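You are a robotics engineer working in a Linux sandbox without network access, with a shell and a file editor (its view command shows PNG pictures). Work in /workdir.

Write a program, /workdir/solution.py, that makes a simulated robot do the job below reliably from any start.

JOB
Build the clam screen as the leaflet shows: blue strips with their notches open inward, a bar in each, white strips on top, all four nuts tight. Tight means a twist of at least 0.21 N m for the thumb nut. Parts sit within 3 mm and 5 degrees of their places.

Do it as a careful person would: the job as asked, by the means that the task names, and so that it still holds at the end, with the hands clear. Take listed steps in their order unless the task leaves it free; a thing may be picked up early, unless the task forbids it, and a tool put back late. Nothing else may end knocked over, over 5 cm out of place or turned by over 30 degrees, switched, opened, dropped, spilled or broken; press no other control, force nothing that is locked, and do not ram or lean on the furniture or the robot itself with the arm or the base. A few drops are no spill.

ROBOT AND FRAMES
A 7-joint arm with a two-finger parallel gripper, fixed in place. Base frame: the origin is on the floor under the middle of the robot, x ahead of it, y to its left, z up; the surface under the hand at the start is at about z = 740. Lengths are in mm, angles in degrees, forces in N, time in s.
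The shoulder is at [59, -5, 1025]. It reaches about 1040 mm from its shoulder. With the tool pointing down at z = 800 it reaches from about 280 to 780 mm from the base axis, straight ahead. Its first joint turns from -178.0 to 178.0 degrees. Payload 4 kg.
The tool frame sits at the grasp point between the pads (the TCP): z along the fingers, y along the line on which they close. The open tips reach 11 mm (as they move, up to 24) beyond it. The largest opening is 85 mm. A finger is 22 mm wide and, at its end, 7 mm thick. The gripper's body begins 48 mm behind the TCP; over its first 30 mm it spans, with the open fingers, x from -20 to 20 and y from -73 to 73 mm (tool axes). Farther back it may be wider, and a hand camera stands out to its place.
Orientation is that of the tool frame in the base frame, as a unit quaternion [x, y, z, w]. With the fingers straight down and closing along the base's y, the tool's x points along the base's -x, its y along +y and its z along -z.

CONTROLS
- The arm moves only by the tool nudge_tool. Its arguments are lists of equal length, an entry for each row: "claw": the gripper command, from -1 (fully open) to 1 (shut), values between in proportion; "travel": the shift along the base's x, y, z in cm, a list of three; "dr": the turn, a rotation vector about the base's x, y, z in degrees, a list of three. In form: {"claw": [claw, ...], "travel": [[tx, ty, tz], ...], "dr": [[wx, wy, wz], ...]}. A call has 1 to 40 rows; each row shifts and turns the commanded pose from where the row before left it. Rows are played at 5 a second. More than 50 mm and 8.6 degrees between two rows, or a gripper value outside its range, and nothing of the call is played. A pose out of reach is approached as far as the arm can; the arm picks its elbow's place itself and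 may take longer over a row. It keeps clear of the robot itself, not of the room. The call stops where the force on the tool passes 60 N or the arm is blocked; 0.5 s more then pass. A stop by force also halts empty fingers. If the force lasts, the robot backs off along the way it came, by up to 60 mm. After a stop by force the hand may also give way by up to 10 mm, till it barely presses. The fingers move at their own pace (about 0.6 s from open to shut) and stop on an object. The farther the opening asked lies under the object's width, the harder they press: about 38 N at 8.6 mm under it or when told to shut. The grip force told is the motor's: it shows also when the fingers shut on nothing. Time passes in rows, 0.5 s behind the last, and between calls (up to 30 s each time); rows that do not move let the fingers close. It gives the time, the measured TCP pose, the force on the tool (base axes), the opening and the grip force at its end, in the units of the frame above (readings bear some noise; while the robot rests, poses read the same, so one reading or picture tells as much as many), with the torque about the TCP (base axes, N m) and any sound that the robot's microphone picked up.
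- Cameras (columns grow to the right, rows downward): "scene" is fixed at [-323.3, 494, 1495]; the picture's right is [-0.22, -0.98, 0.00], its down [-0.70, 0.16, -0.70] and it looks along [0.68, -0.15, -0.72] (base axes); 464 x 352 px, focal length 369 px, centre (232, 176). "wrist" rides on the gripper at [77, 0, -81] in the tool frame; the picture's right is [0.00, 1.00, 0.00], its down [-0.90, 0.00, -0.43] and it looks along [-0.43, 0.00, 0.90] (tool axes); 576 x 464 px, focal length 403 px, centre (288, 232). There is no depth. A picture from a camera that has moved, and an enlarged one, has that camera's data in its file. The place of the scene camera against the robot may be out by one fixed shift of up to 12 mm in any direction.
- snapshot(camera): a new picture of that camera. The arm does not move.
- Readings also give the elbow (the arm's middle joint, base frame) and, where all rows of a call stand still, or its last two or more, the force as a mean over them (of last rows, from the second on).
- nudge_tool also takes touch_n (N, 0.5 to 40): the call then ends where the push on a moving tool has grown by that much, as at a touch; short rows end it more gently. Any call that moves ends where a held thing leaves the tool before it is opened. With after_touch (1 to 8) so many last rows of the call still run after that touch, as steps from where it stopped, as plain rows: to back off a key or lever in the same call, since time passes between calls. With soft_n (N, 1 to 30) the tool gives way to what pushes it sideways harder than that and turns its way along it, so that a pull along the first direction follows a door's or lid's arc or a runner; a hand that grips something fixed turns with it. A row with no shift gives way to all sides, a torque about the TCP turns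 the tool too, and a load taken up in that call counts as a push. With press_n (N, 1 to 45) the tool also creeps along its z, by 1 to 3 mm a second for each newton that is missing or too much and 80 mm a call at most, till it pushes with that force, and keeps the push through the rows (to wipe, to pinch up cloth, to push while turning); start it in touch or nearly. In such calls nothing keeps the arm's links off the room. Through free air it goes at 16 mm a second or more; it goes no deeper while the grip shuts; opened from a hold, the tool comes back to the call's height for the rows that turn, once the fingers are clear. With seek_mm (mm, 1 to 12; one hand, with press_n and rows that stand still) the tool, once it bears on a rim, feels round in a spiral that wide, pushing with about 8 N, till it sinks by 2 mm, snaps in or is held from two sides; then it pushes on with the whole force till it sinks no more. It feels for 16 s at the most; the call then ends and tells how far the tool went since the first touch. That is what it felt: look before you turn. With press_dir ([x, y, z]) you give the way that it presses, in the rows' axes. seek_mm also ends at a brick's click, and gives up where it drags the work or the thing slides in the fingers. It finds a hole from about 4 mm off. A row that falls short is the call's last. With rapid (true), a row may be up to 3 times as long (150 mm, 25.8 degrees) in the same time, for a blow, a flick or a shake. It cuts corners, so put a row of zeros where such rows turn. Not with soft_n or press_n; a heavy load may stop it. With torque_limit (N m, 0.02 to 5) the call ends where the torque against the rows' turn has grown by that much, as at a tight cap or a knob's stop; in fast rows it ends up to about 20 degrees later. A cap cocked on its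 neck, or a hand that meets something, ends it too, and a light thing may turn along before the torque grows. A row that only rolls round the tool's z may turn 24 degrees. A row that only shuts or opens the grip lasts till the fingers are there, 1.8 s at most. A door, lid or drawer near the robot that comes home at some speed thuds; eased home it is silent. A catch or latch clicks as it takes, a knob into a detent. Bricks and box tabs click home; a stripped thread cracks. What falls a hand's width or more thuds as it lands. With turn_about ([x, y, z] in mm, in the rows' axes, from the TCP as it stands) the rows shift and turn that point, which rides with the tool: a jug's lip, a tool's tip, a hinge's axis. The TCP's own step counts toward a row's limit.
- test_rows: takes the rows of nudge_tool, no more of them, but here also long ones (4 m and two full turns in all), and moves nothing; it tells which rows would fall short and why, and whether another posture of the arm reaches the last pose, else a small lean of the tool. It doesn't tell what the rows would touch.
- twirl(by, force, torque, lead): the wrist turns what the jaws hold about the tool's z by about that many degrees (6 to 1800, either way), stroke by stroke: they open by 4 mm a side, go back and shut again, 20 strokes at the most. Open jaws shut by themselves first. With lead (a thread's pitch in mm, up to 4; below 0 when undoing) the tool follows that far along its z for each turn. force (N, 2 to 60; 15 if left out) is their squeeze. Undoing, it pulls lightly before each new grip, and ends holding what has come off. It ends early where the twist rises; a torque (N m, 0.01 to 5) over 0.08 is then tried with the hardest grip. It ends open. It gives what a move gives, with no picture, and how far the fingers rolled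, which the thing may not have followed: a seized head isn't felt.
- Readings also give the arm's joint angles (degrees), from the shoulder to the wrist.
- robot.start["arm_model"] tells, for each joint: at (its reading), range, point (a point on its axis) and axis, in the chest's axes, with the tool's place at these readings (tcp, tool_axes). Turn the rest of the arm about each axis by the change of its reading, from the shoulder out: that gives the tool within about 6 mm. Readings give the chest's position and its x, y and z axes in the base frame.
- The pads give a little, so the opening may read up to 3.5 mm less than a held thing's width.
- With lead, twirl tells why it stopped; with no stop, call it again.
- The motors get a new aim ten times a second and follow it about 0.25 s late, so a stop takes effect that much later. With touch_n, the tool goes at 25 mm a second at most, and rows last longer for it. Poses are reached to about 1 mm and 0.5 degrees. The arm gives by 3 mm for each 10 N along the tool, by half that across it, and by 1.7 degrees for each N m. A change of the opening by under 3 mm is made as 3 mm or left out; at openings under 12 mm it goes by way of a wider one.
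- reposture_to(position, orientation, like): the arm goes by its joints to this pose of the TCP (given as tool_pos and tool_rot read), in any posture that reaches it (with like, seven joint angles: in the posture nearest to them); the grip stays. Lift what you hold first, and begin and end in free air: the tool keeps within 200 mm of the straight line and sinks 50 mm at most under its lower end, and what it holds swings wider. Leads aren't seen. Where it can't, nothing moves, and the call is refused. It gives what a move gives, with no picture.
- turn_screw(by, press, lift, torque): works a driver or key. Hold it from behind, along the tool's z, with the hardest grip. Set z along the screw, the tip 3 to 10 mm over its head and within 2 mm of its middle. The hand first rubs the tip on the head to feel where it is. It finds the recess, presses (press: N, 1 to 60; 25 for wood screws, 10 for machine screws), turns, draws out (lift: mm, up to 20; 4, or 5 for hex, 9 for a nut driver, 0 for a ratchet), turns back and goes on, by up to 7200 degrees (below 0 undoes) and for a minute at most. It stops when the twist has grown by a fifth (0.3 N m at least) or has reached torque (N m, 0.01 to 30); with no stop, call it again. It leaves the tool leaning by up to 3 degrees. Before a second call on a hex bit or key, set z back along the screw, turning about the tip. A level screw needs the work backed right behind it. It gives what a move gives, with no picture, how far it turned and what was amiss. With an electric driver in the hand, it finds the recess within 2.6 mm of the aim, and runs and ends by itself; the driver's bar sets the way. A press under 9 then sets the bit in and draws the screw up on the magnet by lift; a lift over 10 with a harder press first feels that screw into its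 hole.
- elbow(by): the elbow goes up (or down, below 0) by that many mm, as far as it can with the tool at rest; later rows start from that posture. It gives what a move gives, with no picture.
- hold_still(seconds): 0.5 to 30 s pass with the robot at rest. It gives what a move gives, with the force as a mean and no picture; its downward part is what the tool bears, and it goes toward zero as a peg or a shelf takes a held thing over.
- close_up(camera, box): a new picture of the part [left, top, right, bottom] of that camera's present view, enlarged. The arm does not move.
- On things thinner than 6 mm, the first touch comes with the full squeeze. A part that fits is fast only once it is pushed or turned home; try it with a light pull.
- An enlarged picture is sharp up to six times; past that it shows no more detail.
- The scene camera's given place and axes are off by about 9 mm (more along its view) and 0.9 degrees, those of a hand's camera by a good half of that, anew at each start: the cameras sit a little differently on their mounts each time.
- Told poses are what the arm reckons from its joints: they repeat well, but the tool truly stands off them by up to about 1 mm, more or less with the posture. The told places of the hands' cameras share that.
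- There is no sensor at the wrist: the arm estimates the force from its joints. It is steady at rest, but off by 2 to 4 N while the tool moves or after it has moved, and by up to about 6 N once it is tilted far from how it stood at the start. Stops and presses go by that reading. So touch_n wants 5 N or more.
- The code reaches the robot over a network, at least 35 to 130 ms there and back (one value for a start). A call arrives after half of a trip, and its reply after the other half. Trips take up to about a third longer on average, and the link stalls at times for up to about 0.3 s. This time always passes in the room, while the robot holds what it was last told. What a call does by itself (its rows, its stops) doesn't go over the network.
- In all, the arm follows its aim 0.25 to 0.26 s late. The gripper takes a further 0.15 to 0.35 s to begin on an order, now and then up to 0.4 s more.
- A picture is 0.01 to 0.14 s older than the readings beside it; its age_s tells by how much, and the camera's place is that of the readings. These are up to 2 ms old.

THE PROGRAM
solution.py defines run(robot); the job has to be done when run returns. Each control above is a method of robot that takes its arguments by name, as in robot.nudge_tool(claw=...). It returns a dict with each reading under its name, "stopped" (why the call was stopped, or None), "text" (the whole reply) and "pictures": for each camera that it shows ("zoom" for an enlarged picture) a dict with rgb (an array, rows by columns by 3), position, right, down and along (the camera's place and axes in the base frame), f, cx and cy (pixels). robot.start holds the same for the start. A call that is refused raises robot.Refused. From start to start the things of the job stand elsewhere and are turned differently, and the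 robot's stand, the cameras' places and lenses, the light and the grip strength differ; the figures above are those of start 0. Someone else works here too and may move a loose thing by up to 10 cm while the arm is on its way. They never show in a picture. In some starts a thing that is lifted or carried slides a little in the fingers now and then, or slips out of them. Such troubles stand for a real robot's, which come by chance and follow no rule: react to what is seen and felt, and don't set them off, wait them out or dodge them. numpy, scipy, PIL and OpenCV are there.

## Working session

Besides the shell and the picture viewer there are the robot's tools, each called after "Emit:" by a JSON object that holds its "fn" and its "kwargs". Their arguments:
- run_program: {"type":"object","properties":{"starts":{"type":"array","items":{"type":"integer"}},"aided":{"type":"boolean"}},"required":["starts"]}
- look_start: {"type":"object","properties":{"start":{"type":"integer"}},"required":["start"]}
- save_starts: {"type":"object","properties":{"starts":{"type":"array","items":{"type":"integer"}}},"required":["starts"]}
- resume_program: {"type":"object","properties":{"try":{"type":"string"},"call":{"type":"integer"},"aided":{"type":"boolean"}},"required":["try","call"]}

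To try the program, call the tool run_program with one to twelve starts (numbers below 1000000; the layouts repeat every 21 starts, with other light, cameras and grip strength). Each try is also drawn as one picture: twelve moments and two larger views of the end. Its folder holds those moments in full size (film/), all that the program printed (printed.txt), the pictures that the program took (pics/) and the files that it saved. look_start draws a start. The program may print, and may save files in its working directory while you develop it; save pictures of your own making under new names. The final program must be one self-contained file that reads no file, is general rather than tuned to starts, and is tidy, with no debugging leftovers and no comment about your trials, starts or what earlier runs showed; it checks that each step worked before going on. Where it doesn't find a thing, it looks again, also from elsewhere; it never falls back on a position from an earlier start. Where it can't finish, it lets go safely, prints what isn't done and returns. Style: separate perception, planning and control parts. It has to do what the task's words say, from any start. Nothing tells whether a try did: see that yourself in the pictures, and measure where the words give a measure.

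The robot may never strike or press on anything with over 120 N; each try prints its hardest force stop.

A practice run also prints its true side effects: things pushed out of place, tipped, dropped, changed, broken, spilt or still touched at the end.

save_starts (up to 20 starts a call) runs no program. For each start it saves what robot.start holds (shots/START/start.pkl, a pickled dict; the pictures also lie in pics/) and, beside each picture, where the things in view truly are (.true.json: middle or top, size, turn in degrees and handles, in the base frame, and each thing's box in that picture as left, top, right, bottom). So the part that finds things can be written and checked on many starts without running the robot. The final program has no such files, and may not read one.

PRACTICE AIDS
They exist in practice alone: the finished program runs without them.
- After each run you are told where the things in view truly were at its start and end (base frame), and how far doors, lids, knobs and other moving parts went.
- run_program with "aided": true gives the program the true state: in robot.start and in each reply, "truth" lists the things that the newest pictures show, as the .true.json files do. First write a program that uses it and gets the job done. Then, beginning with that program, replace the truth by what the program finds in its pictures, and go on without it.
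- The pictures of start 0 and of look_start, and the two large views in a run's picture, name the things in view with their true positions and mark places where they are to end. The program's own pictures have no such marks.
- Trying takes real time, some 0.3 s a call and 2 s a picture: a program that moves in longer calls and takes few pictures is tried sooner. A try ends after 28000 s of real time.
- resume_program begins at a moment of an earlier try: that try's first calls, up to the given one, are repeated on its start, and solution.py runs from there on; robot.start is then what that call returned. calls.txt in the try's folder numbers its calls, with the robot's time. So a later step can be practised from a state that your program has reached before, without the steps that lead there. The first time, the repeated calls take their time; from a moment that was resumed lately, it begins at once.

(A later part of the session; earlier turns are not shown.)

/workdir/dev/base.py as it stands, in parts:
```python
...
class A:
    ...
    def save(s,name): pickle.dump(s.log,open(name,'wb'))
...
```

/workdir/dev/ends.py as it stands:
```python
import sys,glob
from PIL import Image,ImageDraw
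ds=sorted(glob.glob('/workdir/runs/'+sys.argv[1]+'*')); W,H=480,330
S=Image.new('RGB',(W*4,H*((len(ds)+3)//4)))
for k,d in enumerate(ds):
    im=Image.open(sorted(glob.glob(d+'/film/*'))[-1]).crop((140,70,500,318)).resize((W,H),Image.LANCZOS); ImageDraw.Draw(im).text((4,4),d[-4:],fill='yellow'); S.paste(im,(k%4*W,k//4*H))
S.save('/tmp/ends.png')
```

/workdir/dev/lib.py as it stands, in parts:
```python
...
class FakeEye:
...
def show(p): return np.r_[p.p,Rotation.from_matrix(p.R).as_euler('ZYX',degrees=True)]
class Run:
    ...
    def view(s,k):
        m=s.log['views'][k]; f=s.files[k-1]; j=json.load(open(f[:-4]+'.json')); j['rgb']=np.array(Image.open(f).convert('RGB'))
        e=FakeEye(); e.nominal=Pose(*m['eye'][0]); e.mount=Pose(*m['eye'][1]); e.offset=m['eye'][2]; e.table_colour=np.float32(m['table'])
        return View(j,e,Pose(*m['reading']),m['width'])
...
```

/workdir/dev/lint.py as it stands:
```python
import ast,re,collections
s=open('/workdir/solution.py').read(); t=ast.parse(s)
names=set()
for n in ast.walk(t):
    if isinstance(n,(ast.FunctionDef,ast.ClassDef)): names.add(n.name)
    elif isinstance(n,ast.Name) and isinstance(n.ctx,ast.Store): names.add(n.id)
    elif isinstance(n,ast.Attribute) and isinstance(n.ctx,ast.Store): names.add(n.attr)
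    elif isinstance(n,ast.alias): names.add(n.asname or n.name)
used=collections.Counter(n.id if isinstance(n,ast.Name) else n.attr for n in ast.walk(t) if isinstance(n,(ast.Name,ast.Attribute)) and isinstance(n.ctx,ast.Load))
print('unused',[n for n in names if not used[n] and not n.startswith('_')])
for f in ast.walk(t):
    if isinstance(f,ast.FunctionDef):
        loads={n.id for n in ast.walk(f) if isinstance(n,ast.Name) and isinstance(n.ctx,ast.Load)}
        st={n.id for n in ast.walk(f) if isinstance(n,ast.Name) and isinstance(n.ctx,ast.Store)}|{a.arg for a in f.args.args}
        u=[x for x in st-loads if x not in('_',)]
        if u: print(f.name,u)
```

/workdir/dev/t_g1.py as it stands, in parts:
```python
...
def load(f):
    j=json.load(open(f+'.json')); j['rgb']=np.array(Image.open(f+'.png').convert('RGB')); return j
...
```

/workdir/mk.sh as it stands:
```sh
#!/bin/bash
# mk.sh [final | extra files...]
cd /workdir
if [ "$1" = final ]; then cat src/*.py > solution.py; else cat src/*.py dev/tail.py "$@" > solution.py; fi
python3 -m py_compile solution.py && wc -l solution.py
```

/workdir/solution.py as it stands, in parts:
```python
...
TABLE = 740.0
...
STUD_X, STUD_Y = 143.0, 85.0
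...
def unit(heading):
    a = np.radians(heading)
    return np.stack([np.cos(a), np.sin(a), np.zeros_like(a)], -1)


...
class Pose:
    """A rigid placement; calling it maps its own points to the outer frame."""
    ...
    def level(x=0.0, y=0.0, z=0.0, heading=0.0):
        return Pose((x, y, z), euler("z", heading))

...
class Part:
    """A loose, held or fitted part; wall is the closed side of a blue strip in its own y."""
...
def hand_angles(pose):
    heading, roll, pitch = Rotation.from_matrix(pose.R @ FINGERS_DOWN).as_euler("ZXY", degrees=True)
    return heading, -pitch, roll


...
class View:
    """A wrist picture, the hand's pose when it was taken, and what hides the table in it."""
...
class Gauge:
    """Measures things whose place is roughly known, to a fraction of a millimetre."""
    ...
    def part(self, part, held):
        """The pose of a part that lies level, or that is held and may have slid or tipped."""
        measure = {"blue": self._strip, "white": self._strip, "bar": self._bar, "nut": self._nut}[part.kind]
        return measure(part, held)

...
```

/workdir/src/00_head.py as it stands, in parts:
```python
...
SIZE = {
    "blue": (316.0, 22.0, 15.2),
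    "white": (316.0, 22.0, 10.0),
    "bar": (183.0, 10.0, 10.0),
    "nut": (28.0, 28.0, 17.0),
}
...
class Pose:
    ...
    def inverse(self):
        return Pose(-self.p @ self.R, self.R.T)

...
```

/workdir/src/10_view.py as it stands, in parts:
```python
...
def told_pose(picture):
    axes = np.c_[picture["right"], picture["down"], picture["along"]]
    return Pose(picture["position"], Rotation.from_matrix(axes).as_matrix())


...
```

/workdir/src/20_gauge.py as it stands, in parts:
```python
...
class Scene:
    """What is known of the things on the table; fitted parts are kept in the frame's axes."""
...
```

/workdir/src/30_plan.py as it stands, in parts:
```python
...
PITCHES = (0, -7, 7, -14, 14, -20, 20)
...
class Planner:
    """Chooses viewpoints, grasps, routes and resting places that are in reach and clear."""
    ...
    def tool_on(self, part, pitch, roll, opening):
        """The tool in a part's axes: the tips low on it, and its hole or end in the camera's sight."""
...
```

```bash
cd /workdir && cat > /tmp/n.py <<'E'
import sys; sys.path.insert(0,'dev')
from lib import *
for s,k in (('8005','085'),('8010','085'),('8011','084')):
    ref=Run('058_start'+s); e=ref.view(max(ref.log['views'])).eye
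    f=f'runs/056_start{s}/pics/{k}_wrist'; j=json.load(open(f+'.json')); j['rgb']=np.array(Image.open(f+'.png').convert('RGB'))
    v=View(j,e,None,40); cam=v.camera; ray=cam.R@(0,-.42,1); hole=cam.p+ray*(cam.p[2]-TABLE-15.2)/-ray[2]; h=hand_angles(v.tool)[0]
    for wall in (1,-1):
        try: print(s,wall,show(Gauge(v).part(Part('blue',Pose.level(*(hole-STUD_X*unit(h))[:2],TABLE,h),wall),False)))
        except Trouble as t: print(s,wall,t)
E
python3 /tmp/n.py; ./mk.sh final; python3 dev/lint.py; awk 'length>120' solution.py
```

```text
8005 1 the blue strip's hole is not where it should be
8005 -1 the blue strip's hole is not where it should be
8010 1 the blue strip's hole is not where it should be
8010 -1 the blue strip's hole is not where it should be
8011 1 the blue strip's hole is not where it should be
8011 -1 the blue strip's hole is not where it should be
2291 solution.py
unused ['run']
excess ['self']
```

Emit:
{"fn": "run_program", "kwargs": {"starts": [9012,9016,9017,9020,9021,9022,9023,9024,9025,9026]}}

```text
start 9012: the program ran to its end; ended at 1407 s after 435 calls; force stops 0; side effects: none; picture: runs/059_start9012/film.png
truly, at the start (base frame, mm): screen frame middle [367.0, 364.0, 769.0], turned -49.0 degrees; steel bar middle [83.0, 676.0, 750.0], turned -34.0 degrees; steel bar middle [106.0, 657.0, 750.0], turned -34.0 degrees; steel bar middle [132.0, 641.0, 750.0], turned -34.0 degrees; steel bar middle [159.0, 627.0, 750.0], turned -34.0 degrees; steel bar middle [184.0, 611.0, 750.0], turned -34.0 degrees; steel bar middle [207.0, 592.0, 750.0], turned -34.0 degrees; steel bar middle [231.0, 573.0, 750.0], turned -34.0 degrees; steel bar middle [257.0, 558.0, 750.0], turned -34.0 degrees; notched strip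 middle [586.0, 190.0, 748.0], turned 46.0 degrees; clamp strip middle [710.0, 171.0, 745.0], turned 44.0 degrees; notched strip middle [583.0, 119.0, 748.0], turned 42.0 degrees; clamp strip middle [687.0, -12.0, 745.0], turned -154.0 degrees; thumb nut middle [28.0, 456.0, 748.0], turned 66.0 degrees; thumb nut middle [313.0, 159.0, 748.0], turned 98.0 degrees; thumb nut middle [380.0, 144.0, 748.0], turned -147.0 degrees
truly, at the end (base frame, mm): screen frame middle [366.0, 365.0, 769.0], turned -49.0 degrees; steel bar middle [294.0, 446.0, 770.0], turned -49.0 degrees; steel bar middle [314.0, 423.0, 770.0], turned -49.0 degrees; steel bar middle [355.0, 376.0, 770.0], turned -49.0 degrees; steel bar middle [334.0, 399.0, 770.0], turned -49.0 degrees; steel bar middle [396.0, 330.0, 770.0], turned -49.0 degrees; steel bar middle [416.0, 306.0, 770.0], turned -49.0 degrees; steel bar middle [376.0, 353.0, 770.0], turned -49.0 degrees; steel bar middle [437.0, 283.0, 770.0], turned -49.0 degrees; notched strip middle [302.0, 309.0, 768.0], turned 131.0 degrees; clamp strip middle [429.0, 422.0, 780.0], turned -49.0 degrees; notched strip middle [431.0, 422.0, 768.0], turned -49.0 degrees; clamp strip middle [302.0, 309.0, 780.0], turned -49.0 degrees; thumb nut middle [336.0, 529.0, 794.0], turned 22.0 degrees; thumb nut middle [397.0, 202.0, 794.0], turned 87.0 degrees; thumb nut middle [524.0, 314.0, 794.0], turned -163.0 degrees
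Trying again with 4 parts to go: no nut where it should be.

start 9016: the program ran to its end; ended at 1391 s after 438 calls; force stops 0; side effects: none; picture: runs/059_start9016/film.png
truly, at the start (base frame, mm): screen frame middle [450.0, 149.0, 769.0], turned -87.0 degrees; steel bar middle [521.0, 592.0, 750.0], turned -83.0 degrees; steel bar middle [522.0, 562.0, 750.0], turned -83.0 degrees; steel bar middle [527.0, 532.0, 750.0], turned -83.0 degrees; steel bar middle [534.0, 503.0, 750.0], turned -83.0 degrees; steel bar middle [538.0, 473.0, 750.0], turned -83.0 degrees; steel bar middle [538.0, 443.0, 750.0], turned -83.0 degrees; steel bar middle [539.0, 413.0, 750.0], turned -83.0 degrees; steel bar middle [545.0, 383.0, 750.0], turned -83.0 degrees; notched strip middle [455.0, -75.0, 748.0], turned 1.0 degrees; clamp strip middle [428.0, -175.0, 745.0], turned 1.0 degrees; notched strip middle [452.0, -124.0, 748.0], turned 0.0 degrees; clamp strip middle [559.0, -356.0, 745.0], turned 20.0 degrees; thumb nut middle [390.0, 403.0, 748.0], turned 152.0 degrees; thumb nut middle [336.0, 389.0, 748.0], turned -99.0 degrees; thumb nut middle [300.0, 9.0, 748.0], turned 91.0 degrees
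truly, at the end (base frame, mm): screen frame middle [448.0, 148.0, 769.0], turned -86.0 degrees; steel bar middle [441.0, 256.0, 770.0], turned 94.0 degrees; steel bar middle [444.0, 226.0, 770.0], turned 94.0 degrees; steel bar middle [447.0, 163.0, 770.0], turned 94.0 degrees; steel bar middle [445.0, 194.0, 770.0], turned 94.0 degrees; steel bar middle [448.0, 133.0, 770.0], turned -86.0 degrees; steel bar middle [451.0, 101.0, 770.0], turned -86.0 degrees; steel bar middle [454.0, 40.0, 770.0], turned -86.0 degrees; steel bar middle [452.0, 71.0, 770.0], turned -86.0 degrees; notched strip middle [363.0, 142.0, 768.0], turned 93.0 degrees; clamp strip middle [363.0, 143.0, 780.0], turned 94.0 degrees; notched strip middle [534.0, 154.0, 768.0], turned -86.0 degrees; clamp strip middle [533.0, 153.0, 780.0], turned 94.0 degrees; thumb nut middle [542.0, 10.0, 794.0], turned 74.0 degrees; thumb nut middle [524.0, 296.0, 794.0], turned 39.0 degrees; thumb nut middle [354.0, 285.0, 794.0], turned -144.0 degrees

start 9017: the program ran to its end; ended at 1446 s after 486 calls; force stops 0; side effects: none; picture: runs/059_start9017/film.png
truly, at the start (base frame, mm): screen frame middle [402.0, 526.0, 769.0], turned -54.0 degrees; steel bar middle [-30.0, 767.0, 750.0], turned -60.0 degrees; steel bar middle [-18.0, 740.0, 750.0], turned -60.0 degrees; steel bar middle [-2.0, 714.0, 750.0], turned -60.0 degrees; steel bar middle [16.0, 690.0, 750.0], turned -60.0 degrees; steel bar middle [31.0, 664.0, 750.0], turned -60.0 degrees; steel bar middle [44.0, 637.0, 750.0], turned -60.0 degrees; steel bar middle [56.0, 609.0, 750.0], turned -60.0 degrees; steel bar middle [72.0, 584.0, 750.0], turned -60.0 degrees; notched strip middle [483.0, 296.0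, 748.0], turned 47.0 degrees; clamp strip middle [575.0, 195.0, 745.0], turned -120.0 degrees; notched strip middle [510.0, 254.0, 748.0], turned 44.0 degrees; clamp strip middle [761.0, 213.0, 745.0], turned 37.0 degrees; thumb nut middle [366.0, 305.0, 748.0], turned 74.0 degrees; thumb nut middle [285.0, 401.0, 748.0], turned 76.0 degrees; thumb nut middle [210.0, 414.0, 748.0], turned -39.0 degrees
truly, at the end (base frame, mm): screen frame middle [381.0, 509.0, 769.0], turned -35.0 degrees; steel bar middle [292.0, 571.0, 770.0], turned 145.0 degrees; steel bar middle [317.0, 553.0, 770.0], turned 145.0 degrees; steel bar middle [343.0, 536.0, 770.0], turned -35.0 degrees; steel bar middle [368.0, 518.0, 770.0], turned 145.0 degrees; steel bar middle [469.0, 447.0, 770.0], turned -35.0 degrees; steel bar middle [393.0, 500.0, 770.0], turned -35.0 degrees; steel bar middle [418.0, 482.0, 770.0], turned -35.0 degrees; steel bar middle [444.0, 465.0, 770.0], turned -35.0 degrees; notched strip middle [332.0, 439.0, 768.0], turned 145.0 degrees; clamp strip middle [332.0, 440.0, 780.0], turned -35.0 degrees; notched strip middle [430.0, 580.0, 768.0], turned -35.0 degrees; clamp strip middle [430.0, 579.0, 780.0], turned 145.0 degrees; thumb nut middle [449.0, 358.0, 794.0], turned 71.0 degrees; thumb nut middle [215.0, 522.0, 794.0], turned 82.0 degrees; thumb nut middle [547.0, 497.0, 794.0], turned -65.0 degrees
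Trying again with 16 parts to go: the part slipped out of the fingers.

start 9020: the program ran to its end; ended at 1358 s after 431 calls; force stops 0; side effects: none; picture: runs/059_start9020/film.png
truly, at the start (base frame, mm): screen frame middle [412.0, 419.0, 769.0], turned -41.0 degrees; steel bar middle [124.0, 764.0, 750.0], turned -42.0 degrees; steel bar middle [144.0, 742.0, 750.0], turned -42.0 degrees; steel bar middle [167.0, 722.0, 750.0], turned -42.0 degrees; steel bar middle [192.0, 705.0, 750.0], turned -42.0 degrees; steel bar middle [214.0, 685.0, 750.0], turned -42.0 degrees; steel bar middle [234.0, 663.0, 750.0], turned -42.0 degrees; steel bar middle [255.0, 641.0, 750.0], turned -42.0 degrees; steel bar middle [278.0, 622.0, 750.0], turned -42.0 degrees; notched strip middle [574.0, 271.0, 748.0], turned 45.0 degrees; clamp strip middle [662.0, 152.0, 745.0], turned 46.0 degrees; notched strip middle [572.0, 183.0, 748.0], turned 50.0 degrees; clamp strip middle [733.0, 85.0, 745.0], turned 45.0 degrees; thumb nut middle [117.0, 564.0, 748.0], turned 89.0 degrees; thumb nut middle [234.0, 378.0, 748.0], turned 150.0 degrees; thumb nut middle [366.0, 227.0, 748.0], turned -167.0 degrees
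truly, at the end (base frame, mm): screen frame middle [411.0, 419.0, 769.0], turned -41.0 degrees; steel bar middle [330.0, 491.0, 770.0], turned -41.0 degrees; steel bar middle [353.0, 471.0, 770.0], turned -41.0 degrees; steel bar middle [377.0, 450.0, 770.0], turned -41.0 degrees; steel bar middle [400.0, 430.0, 770.0], turned -41.0 degrees; steel bar middle [446.0, 388.0, 770.0], turned -41.0 degrees; steel bar middle [423.0, 409.0, 770.0], turned -41.0 degrees; steel bar middle [469.0, 368.0, 770.0], turned -41.0 degrees; steel bar middle [492.0, 347.0, 770.0], turned -41.0 degrees; notched strip middle [355.0, 354.0, 768.0], turned 139.0 degrees; clamp strip middle [355.0, 354.0, 780.0], turned 139.0 degrees; notched strip middle [468.0, 483.0, 768.0], turned -41.0 degrees; clamp strip middle [467.0, 482.0, 780.0], turned -41.0 degrees; thumb nut middle [248.0, 449.0, 794.0], turned 61.0 degrees; thumb nut middle [575.0, 388.0, 794.0], turned 111.0 degrees; thumb nut middle [462.0, 261.0, 794.0], turned -35.0 degrees

start 9021: the program ran to its end; ended at 1544 s after 518 calls; force stops 0; side effects: none; picture: runs/059_start9021/film.png
truly, at the start (base frame, mm): screen frame middle [426.0, 282.0, 769.0], turned -40.0 degrees; steel bar middle [147.0, 625.0, 750.0], turned -77.0 degrees; steel bar middle [151.0, 595.0, 750.0], turned -77.0 degrees; steel bar middle [159.0, 566.0, 750.0], turned -77.0 degrees; steel bar middle [169.0, 538.0, 750.0], turned -77.0 degrees; steel bar middle [177.0, 509.0, 750.0], turned -77.0 degrees; steel bar middle [181.0, 479.0, 750.0], turned -77.0 degrees; steel bar middle [186.0, 449.0, 750.0], turned -77.0 degrees; notched strip middle [657.0, 171.0, 748.0], turned 46.0 degrees; clamp strip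 middle [684.0, 73.0, 745.0], turned -126.0 degrees; notched strip middle [778.0, -79.0, 748.0], turned 51.0 degrees; clamp strip middle [713.0, 9.0, 745.0], turned 46.0 degrees; thumb nut middle [515.0, 39.0, 748.0], turned 166.0 degrees; thumb nut middle [263.0, 202.0, 748.0], turned 149.0 degrees; thumb nut middle [353.0, 83.0, 748.0], turned -32.0 degrees
truly, at the end (base frame, mm): screen frame middle [424.0, 283.0, 769.0], turned -40.0 degrees; steel bar middle [341.0, 352.0, 770.0], turned -40.0 degrees; steel bar middle [388.0, 312.0, 770.0], turned -40.0 degrees; steel bar middle [364.0, 332.0, 770.0], turned -40.0 degrees; steel bar middle [412.0, 292.0, 770.0], turned -40.0 degrees; steel bar middle [436.0, 273.0, 770.0], turned -40.0 degrees; steel bar middle [460.0, 253.0, 770.0], turned -40.0 degrees; steel bar middle [483.0, 233.0, 770.0], turned -40.0 degrees; steel bar middle [507.0, 213.0, 770.0], turned -40.0 degrees; notched strip middle [370.0, 217.0, 768.0], turned 140.0 degrees; clamp strip middle [370.0, 218.0, 780.0], turned 140.0 degrees; notched strip middle [479.0, 349.0, 768.0], turned -40.0 degrees; clamp strip middle [478.0, 348.0, 780.0], turned 140.0 degrees; thumb nut middle [589.0, 257.0, 794.0], turned -47.0 degrees; thumb nut middle [260.0, 309.0, 794.0], turned -159.0 degrees; thumb nut middle [369.0, 440.0, 794.0], turned 153.0 degrees
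Trying again with 16 parts to go: the part slipped out of the fingers.
Trying again with 16 parts to go: the part slipped out of the fingers.
Trying again with 16 parts to go: no blue strip where it should be.
Trying again with 11 parts to go: the part slipped out of the fingers.

start 9022: the program ran to its end; ended at 1344 s after 432 calls; force stops 0; side effects: none; picture: runs/059_start9022/film.png
truly, at the start (base frame, mm): screen frame middle [523.0, 55.0, 769.0], turned -90.0 degrees; steel bar middle [522.0, 502.0, 750.0], turned -79.0 degrees; steel bar middle [525.0, 472.0, 750.0], turned -79.0 degrees; steel bar middle [532.0, 443.0, 750.0], turned -79.0 degrees; steel bar middle [541.0, 414.0, 750.0], turned -79.0 degrees; steel bar middle [547.0, 385.0, 750.0], turned -79.0 degrees; steel bar middle [550.0, 355.0, 750.0], turned -79.0 degrees; steel bar middle [553.0, 325.0, 750.0], turned -79.0 degrees; steel bar middle [560.0, 296.0, 750.0], turned -79.0 degrees; notched strip middle [420.0, -174.0, 748.0], turned 12.0 degrees; clamp strip middle [434.0, -297.0, 745.0], turned 1.0 degrees; notched strip middle [472.0, -380.0, 748.0], turned -168.0 degrees; clamp strip middle [533.0, -473.0, 745.0], turned -177.0 degrees; thumb nut middle [325.0, 192.0, 748.0], turned -56.0 degrees; thumb nut middle [389.0, 183.0, 748.0], turned 68.0 degrees; thumb nut middle [304.0, 369.0, 748.0], turned -50.0 degrees
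truly, at the end (base frame, mm): screen frame middle [522.0, 55.0, 769.0], turned -90.0 degrees; steel bar middle [521.0, 164.0, 770.0], turned -90.0 degrees; steel bar middle [521.0, 102.0, 770.0], turned -90.0 degrees; steel bar middle [521.0, 133.0, 770.0], turned -90.0 degrees; steel bar middle [521.0, 9.0, 770.0], turned -90.0 degrees; steel bar middle [522.0, -22.0, 770.0], turned -90.0 degrees; steel bar middle [521.0, 71.0, 770.0], turned -90.0 degrees; steel bar middle [522.0, 40.0, 770.0], turned -90.0 degrees; steel bar middle [521.0, -53.0, 770.0], turned -90.0 degrees; notched strip middle [436.0, 55.0, 768.0], turned 90.0 degrees; clamp strip middle [437.0, 54.0, 780.0], turned 90.0 degrees; notched strip middle [607.0, 56.0, 768.0], turned -90.0 degrees; clamp strip middle [607.0, 56.0, 780.0], turned 90.0 degrees; thumb nut middle [607.0, -87.0, 794.0], turned -112.0 degrees; thumb nut middle [437.0, -88.0, 794.0], turned 49.0 degrees; thumb nut middle [436.0, 198.0, 794.0], turned -96.0 degrees

start 9023: the program ran to its end; ended at 1383 s after 436 calls; force stops 0; side effects: none; picture: runs/059_start9023/film.png
truly, at the start (base frame, mm): screen frame middle [298.0, 434.0, 769.0], turned -45.0 degrees; steel bar middle [6.0, 731.0, 750.0], turned -36.0 degrees; steel bar middle [29.0, 711.0, 750.0], turned -36.0 degrees; steel bar middle [54.0, 694.0, 750.0], turned -36.0 degrees; steel bar middle [80.0, 679.0, 750.0], turned -36.0 degrees; steel bar middle [105.0, 662.0, 750.0], turned -36.0 degrees; steel bar middle [127.0, 642.0, 750.0], turned -36.0 degrees; steel bar middle [150.0, 622.0, 750.0], turned -36.0 degrees; steel bar middle [175.0, 606.0, 750.0], turned -36.0 degrees; notched strip middle [475.0, 256.0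, 748.0], turned 51.0 degrees; clamp strip middle [587.0, 186.0, 745.0], turned 42.0 degrees; notched strip middle [515.0, 183.0, 748.0], turned 45.0 degrees; clamp strip middle [763.0, 142.0, 745.0], turned -113.0 degrees; thumb nut middle [-7.0, 570.0, 748.0], turned 137.0 degrees; thumb nut middle [86.0, 441.0, 748.0], turned -61.0 degrees; thumb nut middle [219.0, 312.0, 748.0], turned -162.0 degrees
truly, at the end (base frame, mm): screen frame middle [297.0, 434.0, 769.0], turned -45.0 degrees; steel bar middle [241.0, 488.0, 770.0], turned 136.0 degrees; steel bar middle [220.0, 511.0, 770.0], turned 135.0 degrees; steel bar middle [264.0, 466.0, 770.0], turned -45.0 degrees; steel bar middle [286.0, 445.0, 770.0], turned -45.0 degrees; steel bar middle [308.0, 423.0, 770.0], turned -45.0 degrees; steel bar middle [374.0, 357.0, 770.0], turned -45.0 degrees; steel bar middle [330.0, 401.0, 770.0], turned -45.0 degrees; steel bar middle [352.0, 380.0, 770.0], turned -45.0 degrees; notched strip middle [237.0, 373.0, 768.0], turned 135.0 degrees; clamp strip middle [238.0, 374.0, 780.0], turned 135.0 degrees; notched strip middle [358.0, 495.0, 768.0], turned -45.0 degrees; clamp strip middle [358.0, 494.0, 780.0], turned 135.0 degrees; thumb nut middle [459.0, 394.0, 794.0], turned 71.0 degrees; thumb nut middle [136.0, 474.0, 794.0], turned -98.0 degrees; thumb nut middle [339.0, 273.0, 794.0], turned 161.0 degrees

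start 9024: the program ran to its end; ended at 1466 s after 485 calls; force stops 0; side effects: none; picture: runs/059_start9024/film.png
truly, at the start (base frame, mm): screen frame middle [452.0, 359.0, 769.0], turned -46.0 degrees; steel bar middle [235.0, 764.0, 750.0], turned -50.0 degrees; steel bar middle [252.0, 739.0, 750.0], turned -50.0 degrees; steel bar middle [272.0, 716.0, 750.0], turned -50.0 degrees; steel bar middle [294.0, 696.0, 750.0], turned -50.0 degrees; steel bar middle [313.0, 673.0, 750.0], turned -50.0 degrees; steel bar middle [330.0, 648.0, 750.0], turned -50.0 degrees; steel bar middle [347.0, 623.0, 750.0], turned -50.0 degrees; steel bar middle [368.0, 601.0, 750.0], turned -50.0 degrees; notched strip middle [614.0, 212.0, 748.0], turned 43.0 degrees; clamp strip middle [641.0, 99.0, 745.0], turned 47.0 degrees; notched strip middle [624.0, 154.0, 748.0], turned 43.0 degrees; clamp strip middle [751.0, 44.0, 745.0], turned -157.0 degrees; thumb nut middle [284.0, 330.0, 748.0], turned 95.0 degrees; thumb nut middle [242.0, 458.0, 748.0], turned 173.0 degrees; thumb nut middle [219.0, 355.0, 748.0], turned -56.0 degrees
truly, at the end (base frame, mm): screen frame middle [452.0, 360.0, 769.0], turned -46.0 degrees; steel bar middle [376.0, 437.0, 770.0], turned 134.0 degrees; steel bar middle [418.0, 393.0, 770.0], turned 134.0 degrees; steel bar middle [397.0, 415.0, 770.0], turned -46.0 degrees; steel bar middle [440.0, 370.0, 770.0], turned 134.0 degrees; steel bar middle [462.0, 348.0, 770.0], turned -46.0 degrees; steel bar middle [484.0, 326.0, 770.0], turned -46.0 degrees; steel bar middle [506.0, 304.0, 770.0], turned -46.0 degrees; steel bar middle [527.0, 282.0, 770.0], turned -46.0 degrees; notched strip middle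 [390.0, 300.0, 768.0], turned 134.0 degrees; clamp strip middle [391.0, 300.0, 780.0], turned -45.0 degrees; notched strip middle [513.0, 420.0, 768.0], turned -46.0 degrees; clamp strip middle [513.0, 420.0, 780.0], turned 134.0 degrees; thumb nut middle [612.0, 317.0, 794.0], turned 58.0 degrees; thumb nut middle [291.0, 403.0, 794.0], turned 170.0 degrees; thumb nut middle [491.0, 198.0, 794.0], turned -119.0 degrees
Trying again with 15 parts to go: the part slipped out of the fingers.
Trying again with 5 parts to go: the white strip's hole is not in sight.
Trying again with 5 parts to go: the white strip's hole is not in sight.

start 9025: the program ran to its end; ended at 1439 s after 439 calls; force stops 0; side effects: none; picture: runs/059_start9025/film.png
truly, at the start (base frame, mm): screen frame middle [380.0, 414.0, 769.0], turned -44.0 degrees; steel bar middle [62.0, 738.0, 750.0], turned -50.0 degrees; steel bar middle [79.0, 713.0, 750.0], turned -50.0 degrees; steel bar middle [100.0, 691.0, 750.0], turned -50.0 degrees; steel bar middle [122.0, 670.0, 750.0], turned -50.0 degrees; steel bar middle [142.0, 648.0, 750.0], turned -50.0 degrees; steel bar middle [159.0, 623.0, 750.0], turned -50.0 degrees; steel bar middle [176.0, 599.0, 750.0], turned -50.0 degrees; steel bar middle [197.0, 577.0, 750.0], turned -50.0 degrees; notched strip middle [475.0, 223.0, 748.0], turned 46.0 degrees; clamp strip middle [617.0, 207.0, 745.0], turned 44.0 degrees; notched strip middle [536.0, 189.0, 748.0], turned 44.0 degrees; clamp strip middle [651.0, 48.0, 745.0], turned 75.0 degrees; thumb nut middle [192.0, 361.0, 748.0], turned -97.0 degrees; thumb nut middle [243.0, 298.0, 748.0], turned -42.0 degrees; thumb nut middle [41.0, 442.0, 748.0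], turned -120.0 degrees
truly, at the end (base frame, mm): screen frame middle [379.0, 415.0, 769.0], turned -44.0 degrees; steel bar middle [300.0, 490.0, 770.0], turned -44.0 degrees; steel bar middle [322.0, 468.0, 770.0], turned 136.0 degrees; steel bar middle [345.0, 447.0, 770.0], turned 137.0 degrees; steel bar middle [367.0, 425.0, 770.0], turned -44.0 degrees; steel bar middle [389.0, 404.0, 770.0], turned -44.0 degrees; steel bar middle [411.0, 382.0, 770.0], turned -44.0 degrees; steel bar middle [434.0, 361.0, 770.0], turned -43.0 degrees; steel bar middle [457.0, 341.0, 770.0], turned -44.0 degrees; notched strip middle [319.0, 353.0, 768.0], turned 136.0 degrees; clamp strip middle [320.0, 354.0, 780.0], turned 136.0 degrees; notched strip middle [438.0, 477.0, 768.0], turned -44.0 degrees; clamp strip middle [437.0, 477.0, 780.0], turned 136.0 degrees; thumb nut middle [424.0, 255.0, 794.0], turned -131.0 degrees; thumb nut middle [541.0, 378.0, 794.0], turned -76.0 degrees; thumb nut middle [217.0, 452.0, 794.0], turned -146.0 degrees

start 9026: the program ran to its end; ended at 1448 s after 482 calls; force stops 0; side effects: none; picture: runs/059_start9026/film.png
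truly, at the start (base frame, mm): screen frame middle [540.0, 457.0, 769.0], turned -33.0 degrees; steel bar middle [193.0, 728.0, 750.0], turned -33.0 degrees; steel bar middle [216.0, 709.0, 750.0], turned -33.0 degrees; steel bar middle [242.0, 693.0, 750.0], turned -33.0 degrees; steel bar middle [269.0, 680.0, 750.0], turned -33.0 degrees; steel bar middle [294.0, 664.0, 750.0], turned -33.0 degrees; steel bar middle [318.0, 645.0, 750.0], turned -33.0 degrees; steel bar middle [342.0, 626.0, 750.0], turned -33.0 degrees; steel bar middle [368.0, 611.0, 750.0], turned -33.0 degrees; notched strip middle [640.0, 249.0, 748.0], turned 47.0 degrees; clamp strip middle [745.0, 181.0, 745.0], turned 45.0 degrees; notched strip middle [696.0, 217.0, 748.0], turned 51.0 degrees; clamp strip middle [805.0, 58.0, 745.0], turned -163.0 degrees; thumb nut middle [249.0, 511.0, 748.0], turned 52.0 degrees; thumb nut middle [333.0, 372.0, 748.0], turned 10.0 degrees; thumb nut middle [188.0, 533.0, 748.0], turned 21.0 degrees
truly, at the end (base frame, mm): screen frame middle [500.0, 410.0, 769.0], turned -48.0 degrees; steel bar middle [449.0, 468.0, 770.0], turned -48.0 degrees; steel bar middle [429.0, 491.0, 770.0], turned -48.0 degrees; steel bar middle [469.0, 444.0, 770.0], turned -48.0 degrees; steel bar middle [489.0, 421.0, 770.0], turned -48.0 degrees; steel bar middle [552.0, 353.0, 770.0], turned -48.0 degrees; steel bar middle [531.0, 375.0, 770.0], turned -48.0 degrees; steel bar middle [572.0, 329.0, 770.0], turned -48.0 degrees; steel bar middle [511.0, 399.0, 770.0], turned -48.0 degrees; notched strip middle [436.0, 353.0, 768.0], turned 132.0 degrees; clamp strip middle [437.0, 353.0, 780.0], turned -48.0 degrees; notched strip middle [564.0, 467.0,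 768.0], turned -48.0 degrees; clamp strip middle [563.0, 467.0, 780.0], turned -48.0 degrees; thumb nut middle [341.0, 460.0, 794.0], turned 39.0 degrees; thumb nut middle [468.0, 573.0, 794.0], turned 3.0 degrees; thumb nut middle [659.0, 360.0, 794.0], turned -42.0 degrees
Trying again with 2 parts to go: no nut where it should be.
```

```bash
cd /workdir && cmp solution.py runs/059_start9012/solution.py && cp solution.py dev/keep/final_059.py && rm -rf dev/keep/src_059 && cp -r src dev/keep/src_059 && python3 dev/ends.py 059; python3 - <<'E'
import glob,os
from PIL import Image, ImageDraw
fs=sorted(glob.glob('runs/059_start9024/pics/*_wrist.png')); print(len(fs))
fs=fs[-41:-21]
W,H=384,309; S=Image.new('RGB',(W*5,H*4))
for i,f in enumerate(fs):
    im=Image.open(f).convert('RGB').resize((W,H)); ImageDraw.Draw(im).text((3,3),os.path.basename(f)[:3],fill=(255,255,0)); S.paste(im,(i%5*W,i//5*H))
S.save('/tmp/a.png')
E
```

```text
111
```

View /tmp/ends.png

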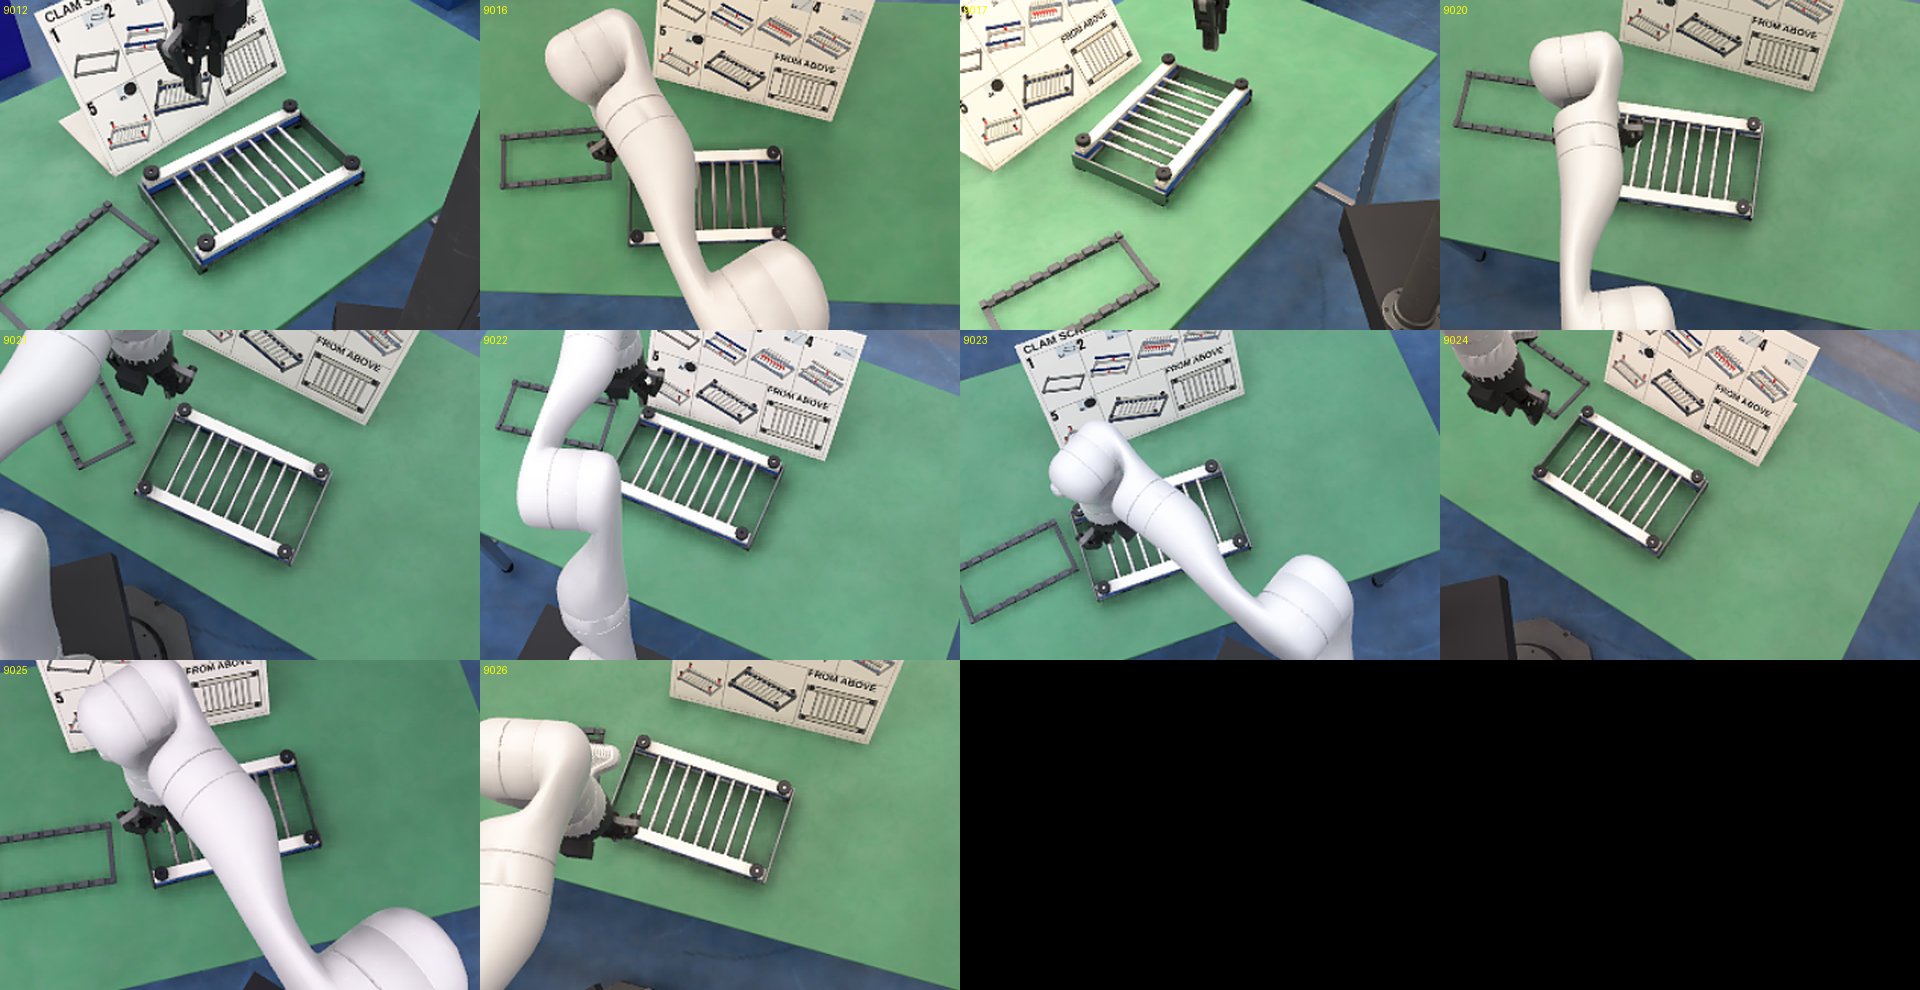

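View /tmp/a.png

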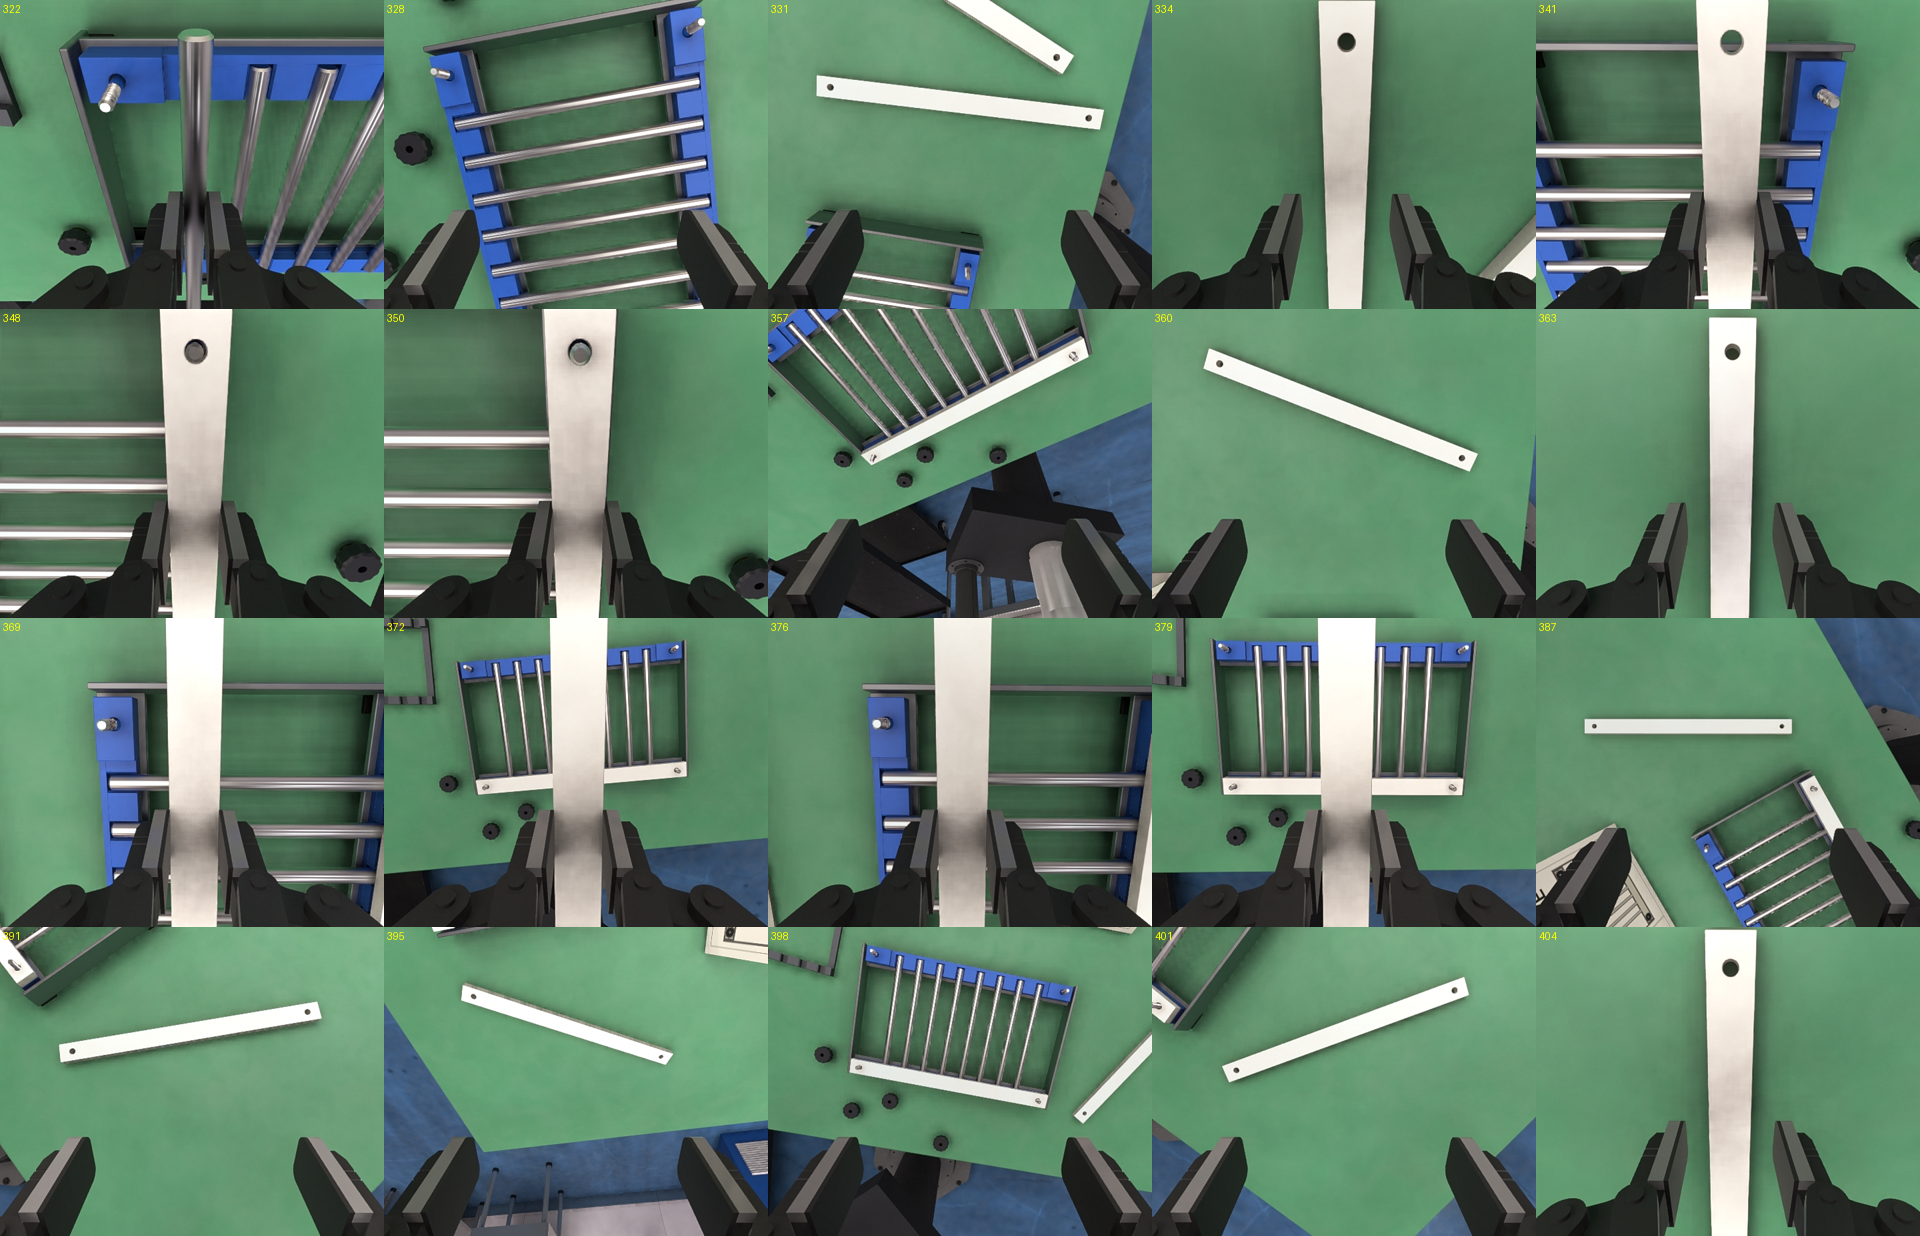

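```bash
cd /workdir && cat > /tmp/h.py <<'E'
import sys; sys.path.insert(0,'dev')
from lib import *
fs=[json.load(open(f))['f'] for f in glob.glob('runs/05*/pics/000_wrist.json')]; print('focal',min(fs),max(fs))
for k in ('334','363','369','404'):
    j=json.load(open(f'runs/059_start9024/pics/{k}_wrist.json')); t=told_pose(j)@FakeEye().nominal.inverse; print(k,j['f'],j['cy'],t.p,np.array(hand_angles(t)))
e=FakeEye(); pl=Planner(Scene(),e,None)
for kind in ('white','blue'):
    for pitch in PITCHES:
        p=Part(kind,Pose((0,0,TABLE))); t=pl.tool_on(p,pitch,0,40); l=(t@e.mount).inverse((STUD_X,0,SIZE[kind][2])); print(kind,pitch,t.p,round(l[1]/l[2],3))
E
python3 /tmp/h.py; python3 - <<'E'
import glob
from PIL import Image, ImageDraw
ds=sorted(glob.glob('runs/059_*')); S=Image.new('RGB',(500*4,400*3))
for i,d in enumerate(ds):
    im=Image.open(d+'/film.png').convert('RGB').crop((710,600,1210,1000)); ImageDraw.Draw(im).text((3,385),d[-4:],fill=(255,0,0)); S.paste(im,(i%4*500,i//4*400))
S.save('/tmp/b.png')
E
```

```text
focal 402.7 402.7
334 402.7 232.0 [690.58 152.81 790.33] [47.35 -0.1   0.16]
363 402.7 232.0 [807.42  69.82 790.3 ] [23.55 13.98 -0.15]
369 402.7 232.0 [544.08 323.72 834.41] [-45.69  13.97   0.27]
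404 402.7 232.0 [751.78 173.21 790.31] [15.03  7.27 -0.15]
white 0 [70.54  0.   24.77] -0.42
white -7 [71.36  0.   24.6 ] -0.42
white 7 [68.62  0.   24.6 ] -0.42
white -14 [70.93  0.   24.11] -0.42
white 14 [65.67  0.   24.11] -0.42
white -20 [69.82  0.   24.43] -0.42
white 20 [61.98  0.   24.43] -0.42
blue 0 [70.3   0.   24.97] -0.42
blue -7 [70.5  0.  24.8] -0.42
blue 7 [69.   0.  24.8] -0.42
blue -14 [69.43  0.   24.31] -0.42
blue 14 [66.67  0.   24.31] -0.42
blue -20 [67.64  0.   24.43] -0.42
blue 20 [63.59  0.   24.43] -0.42
```

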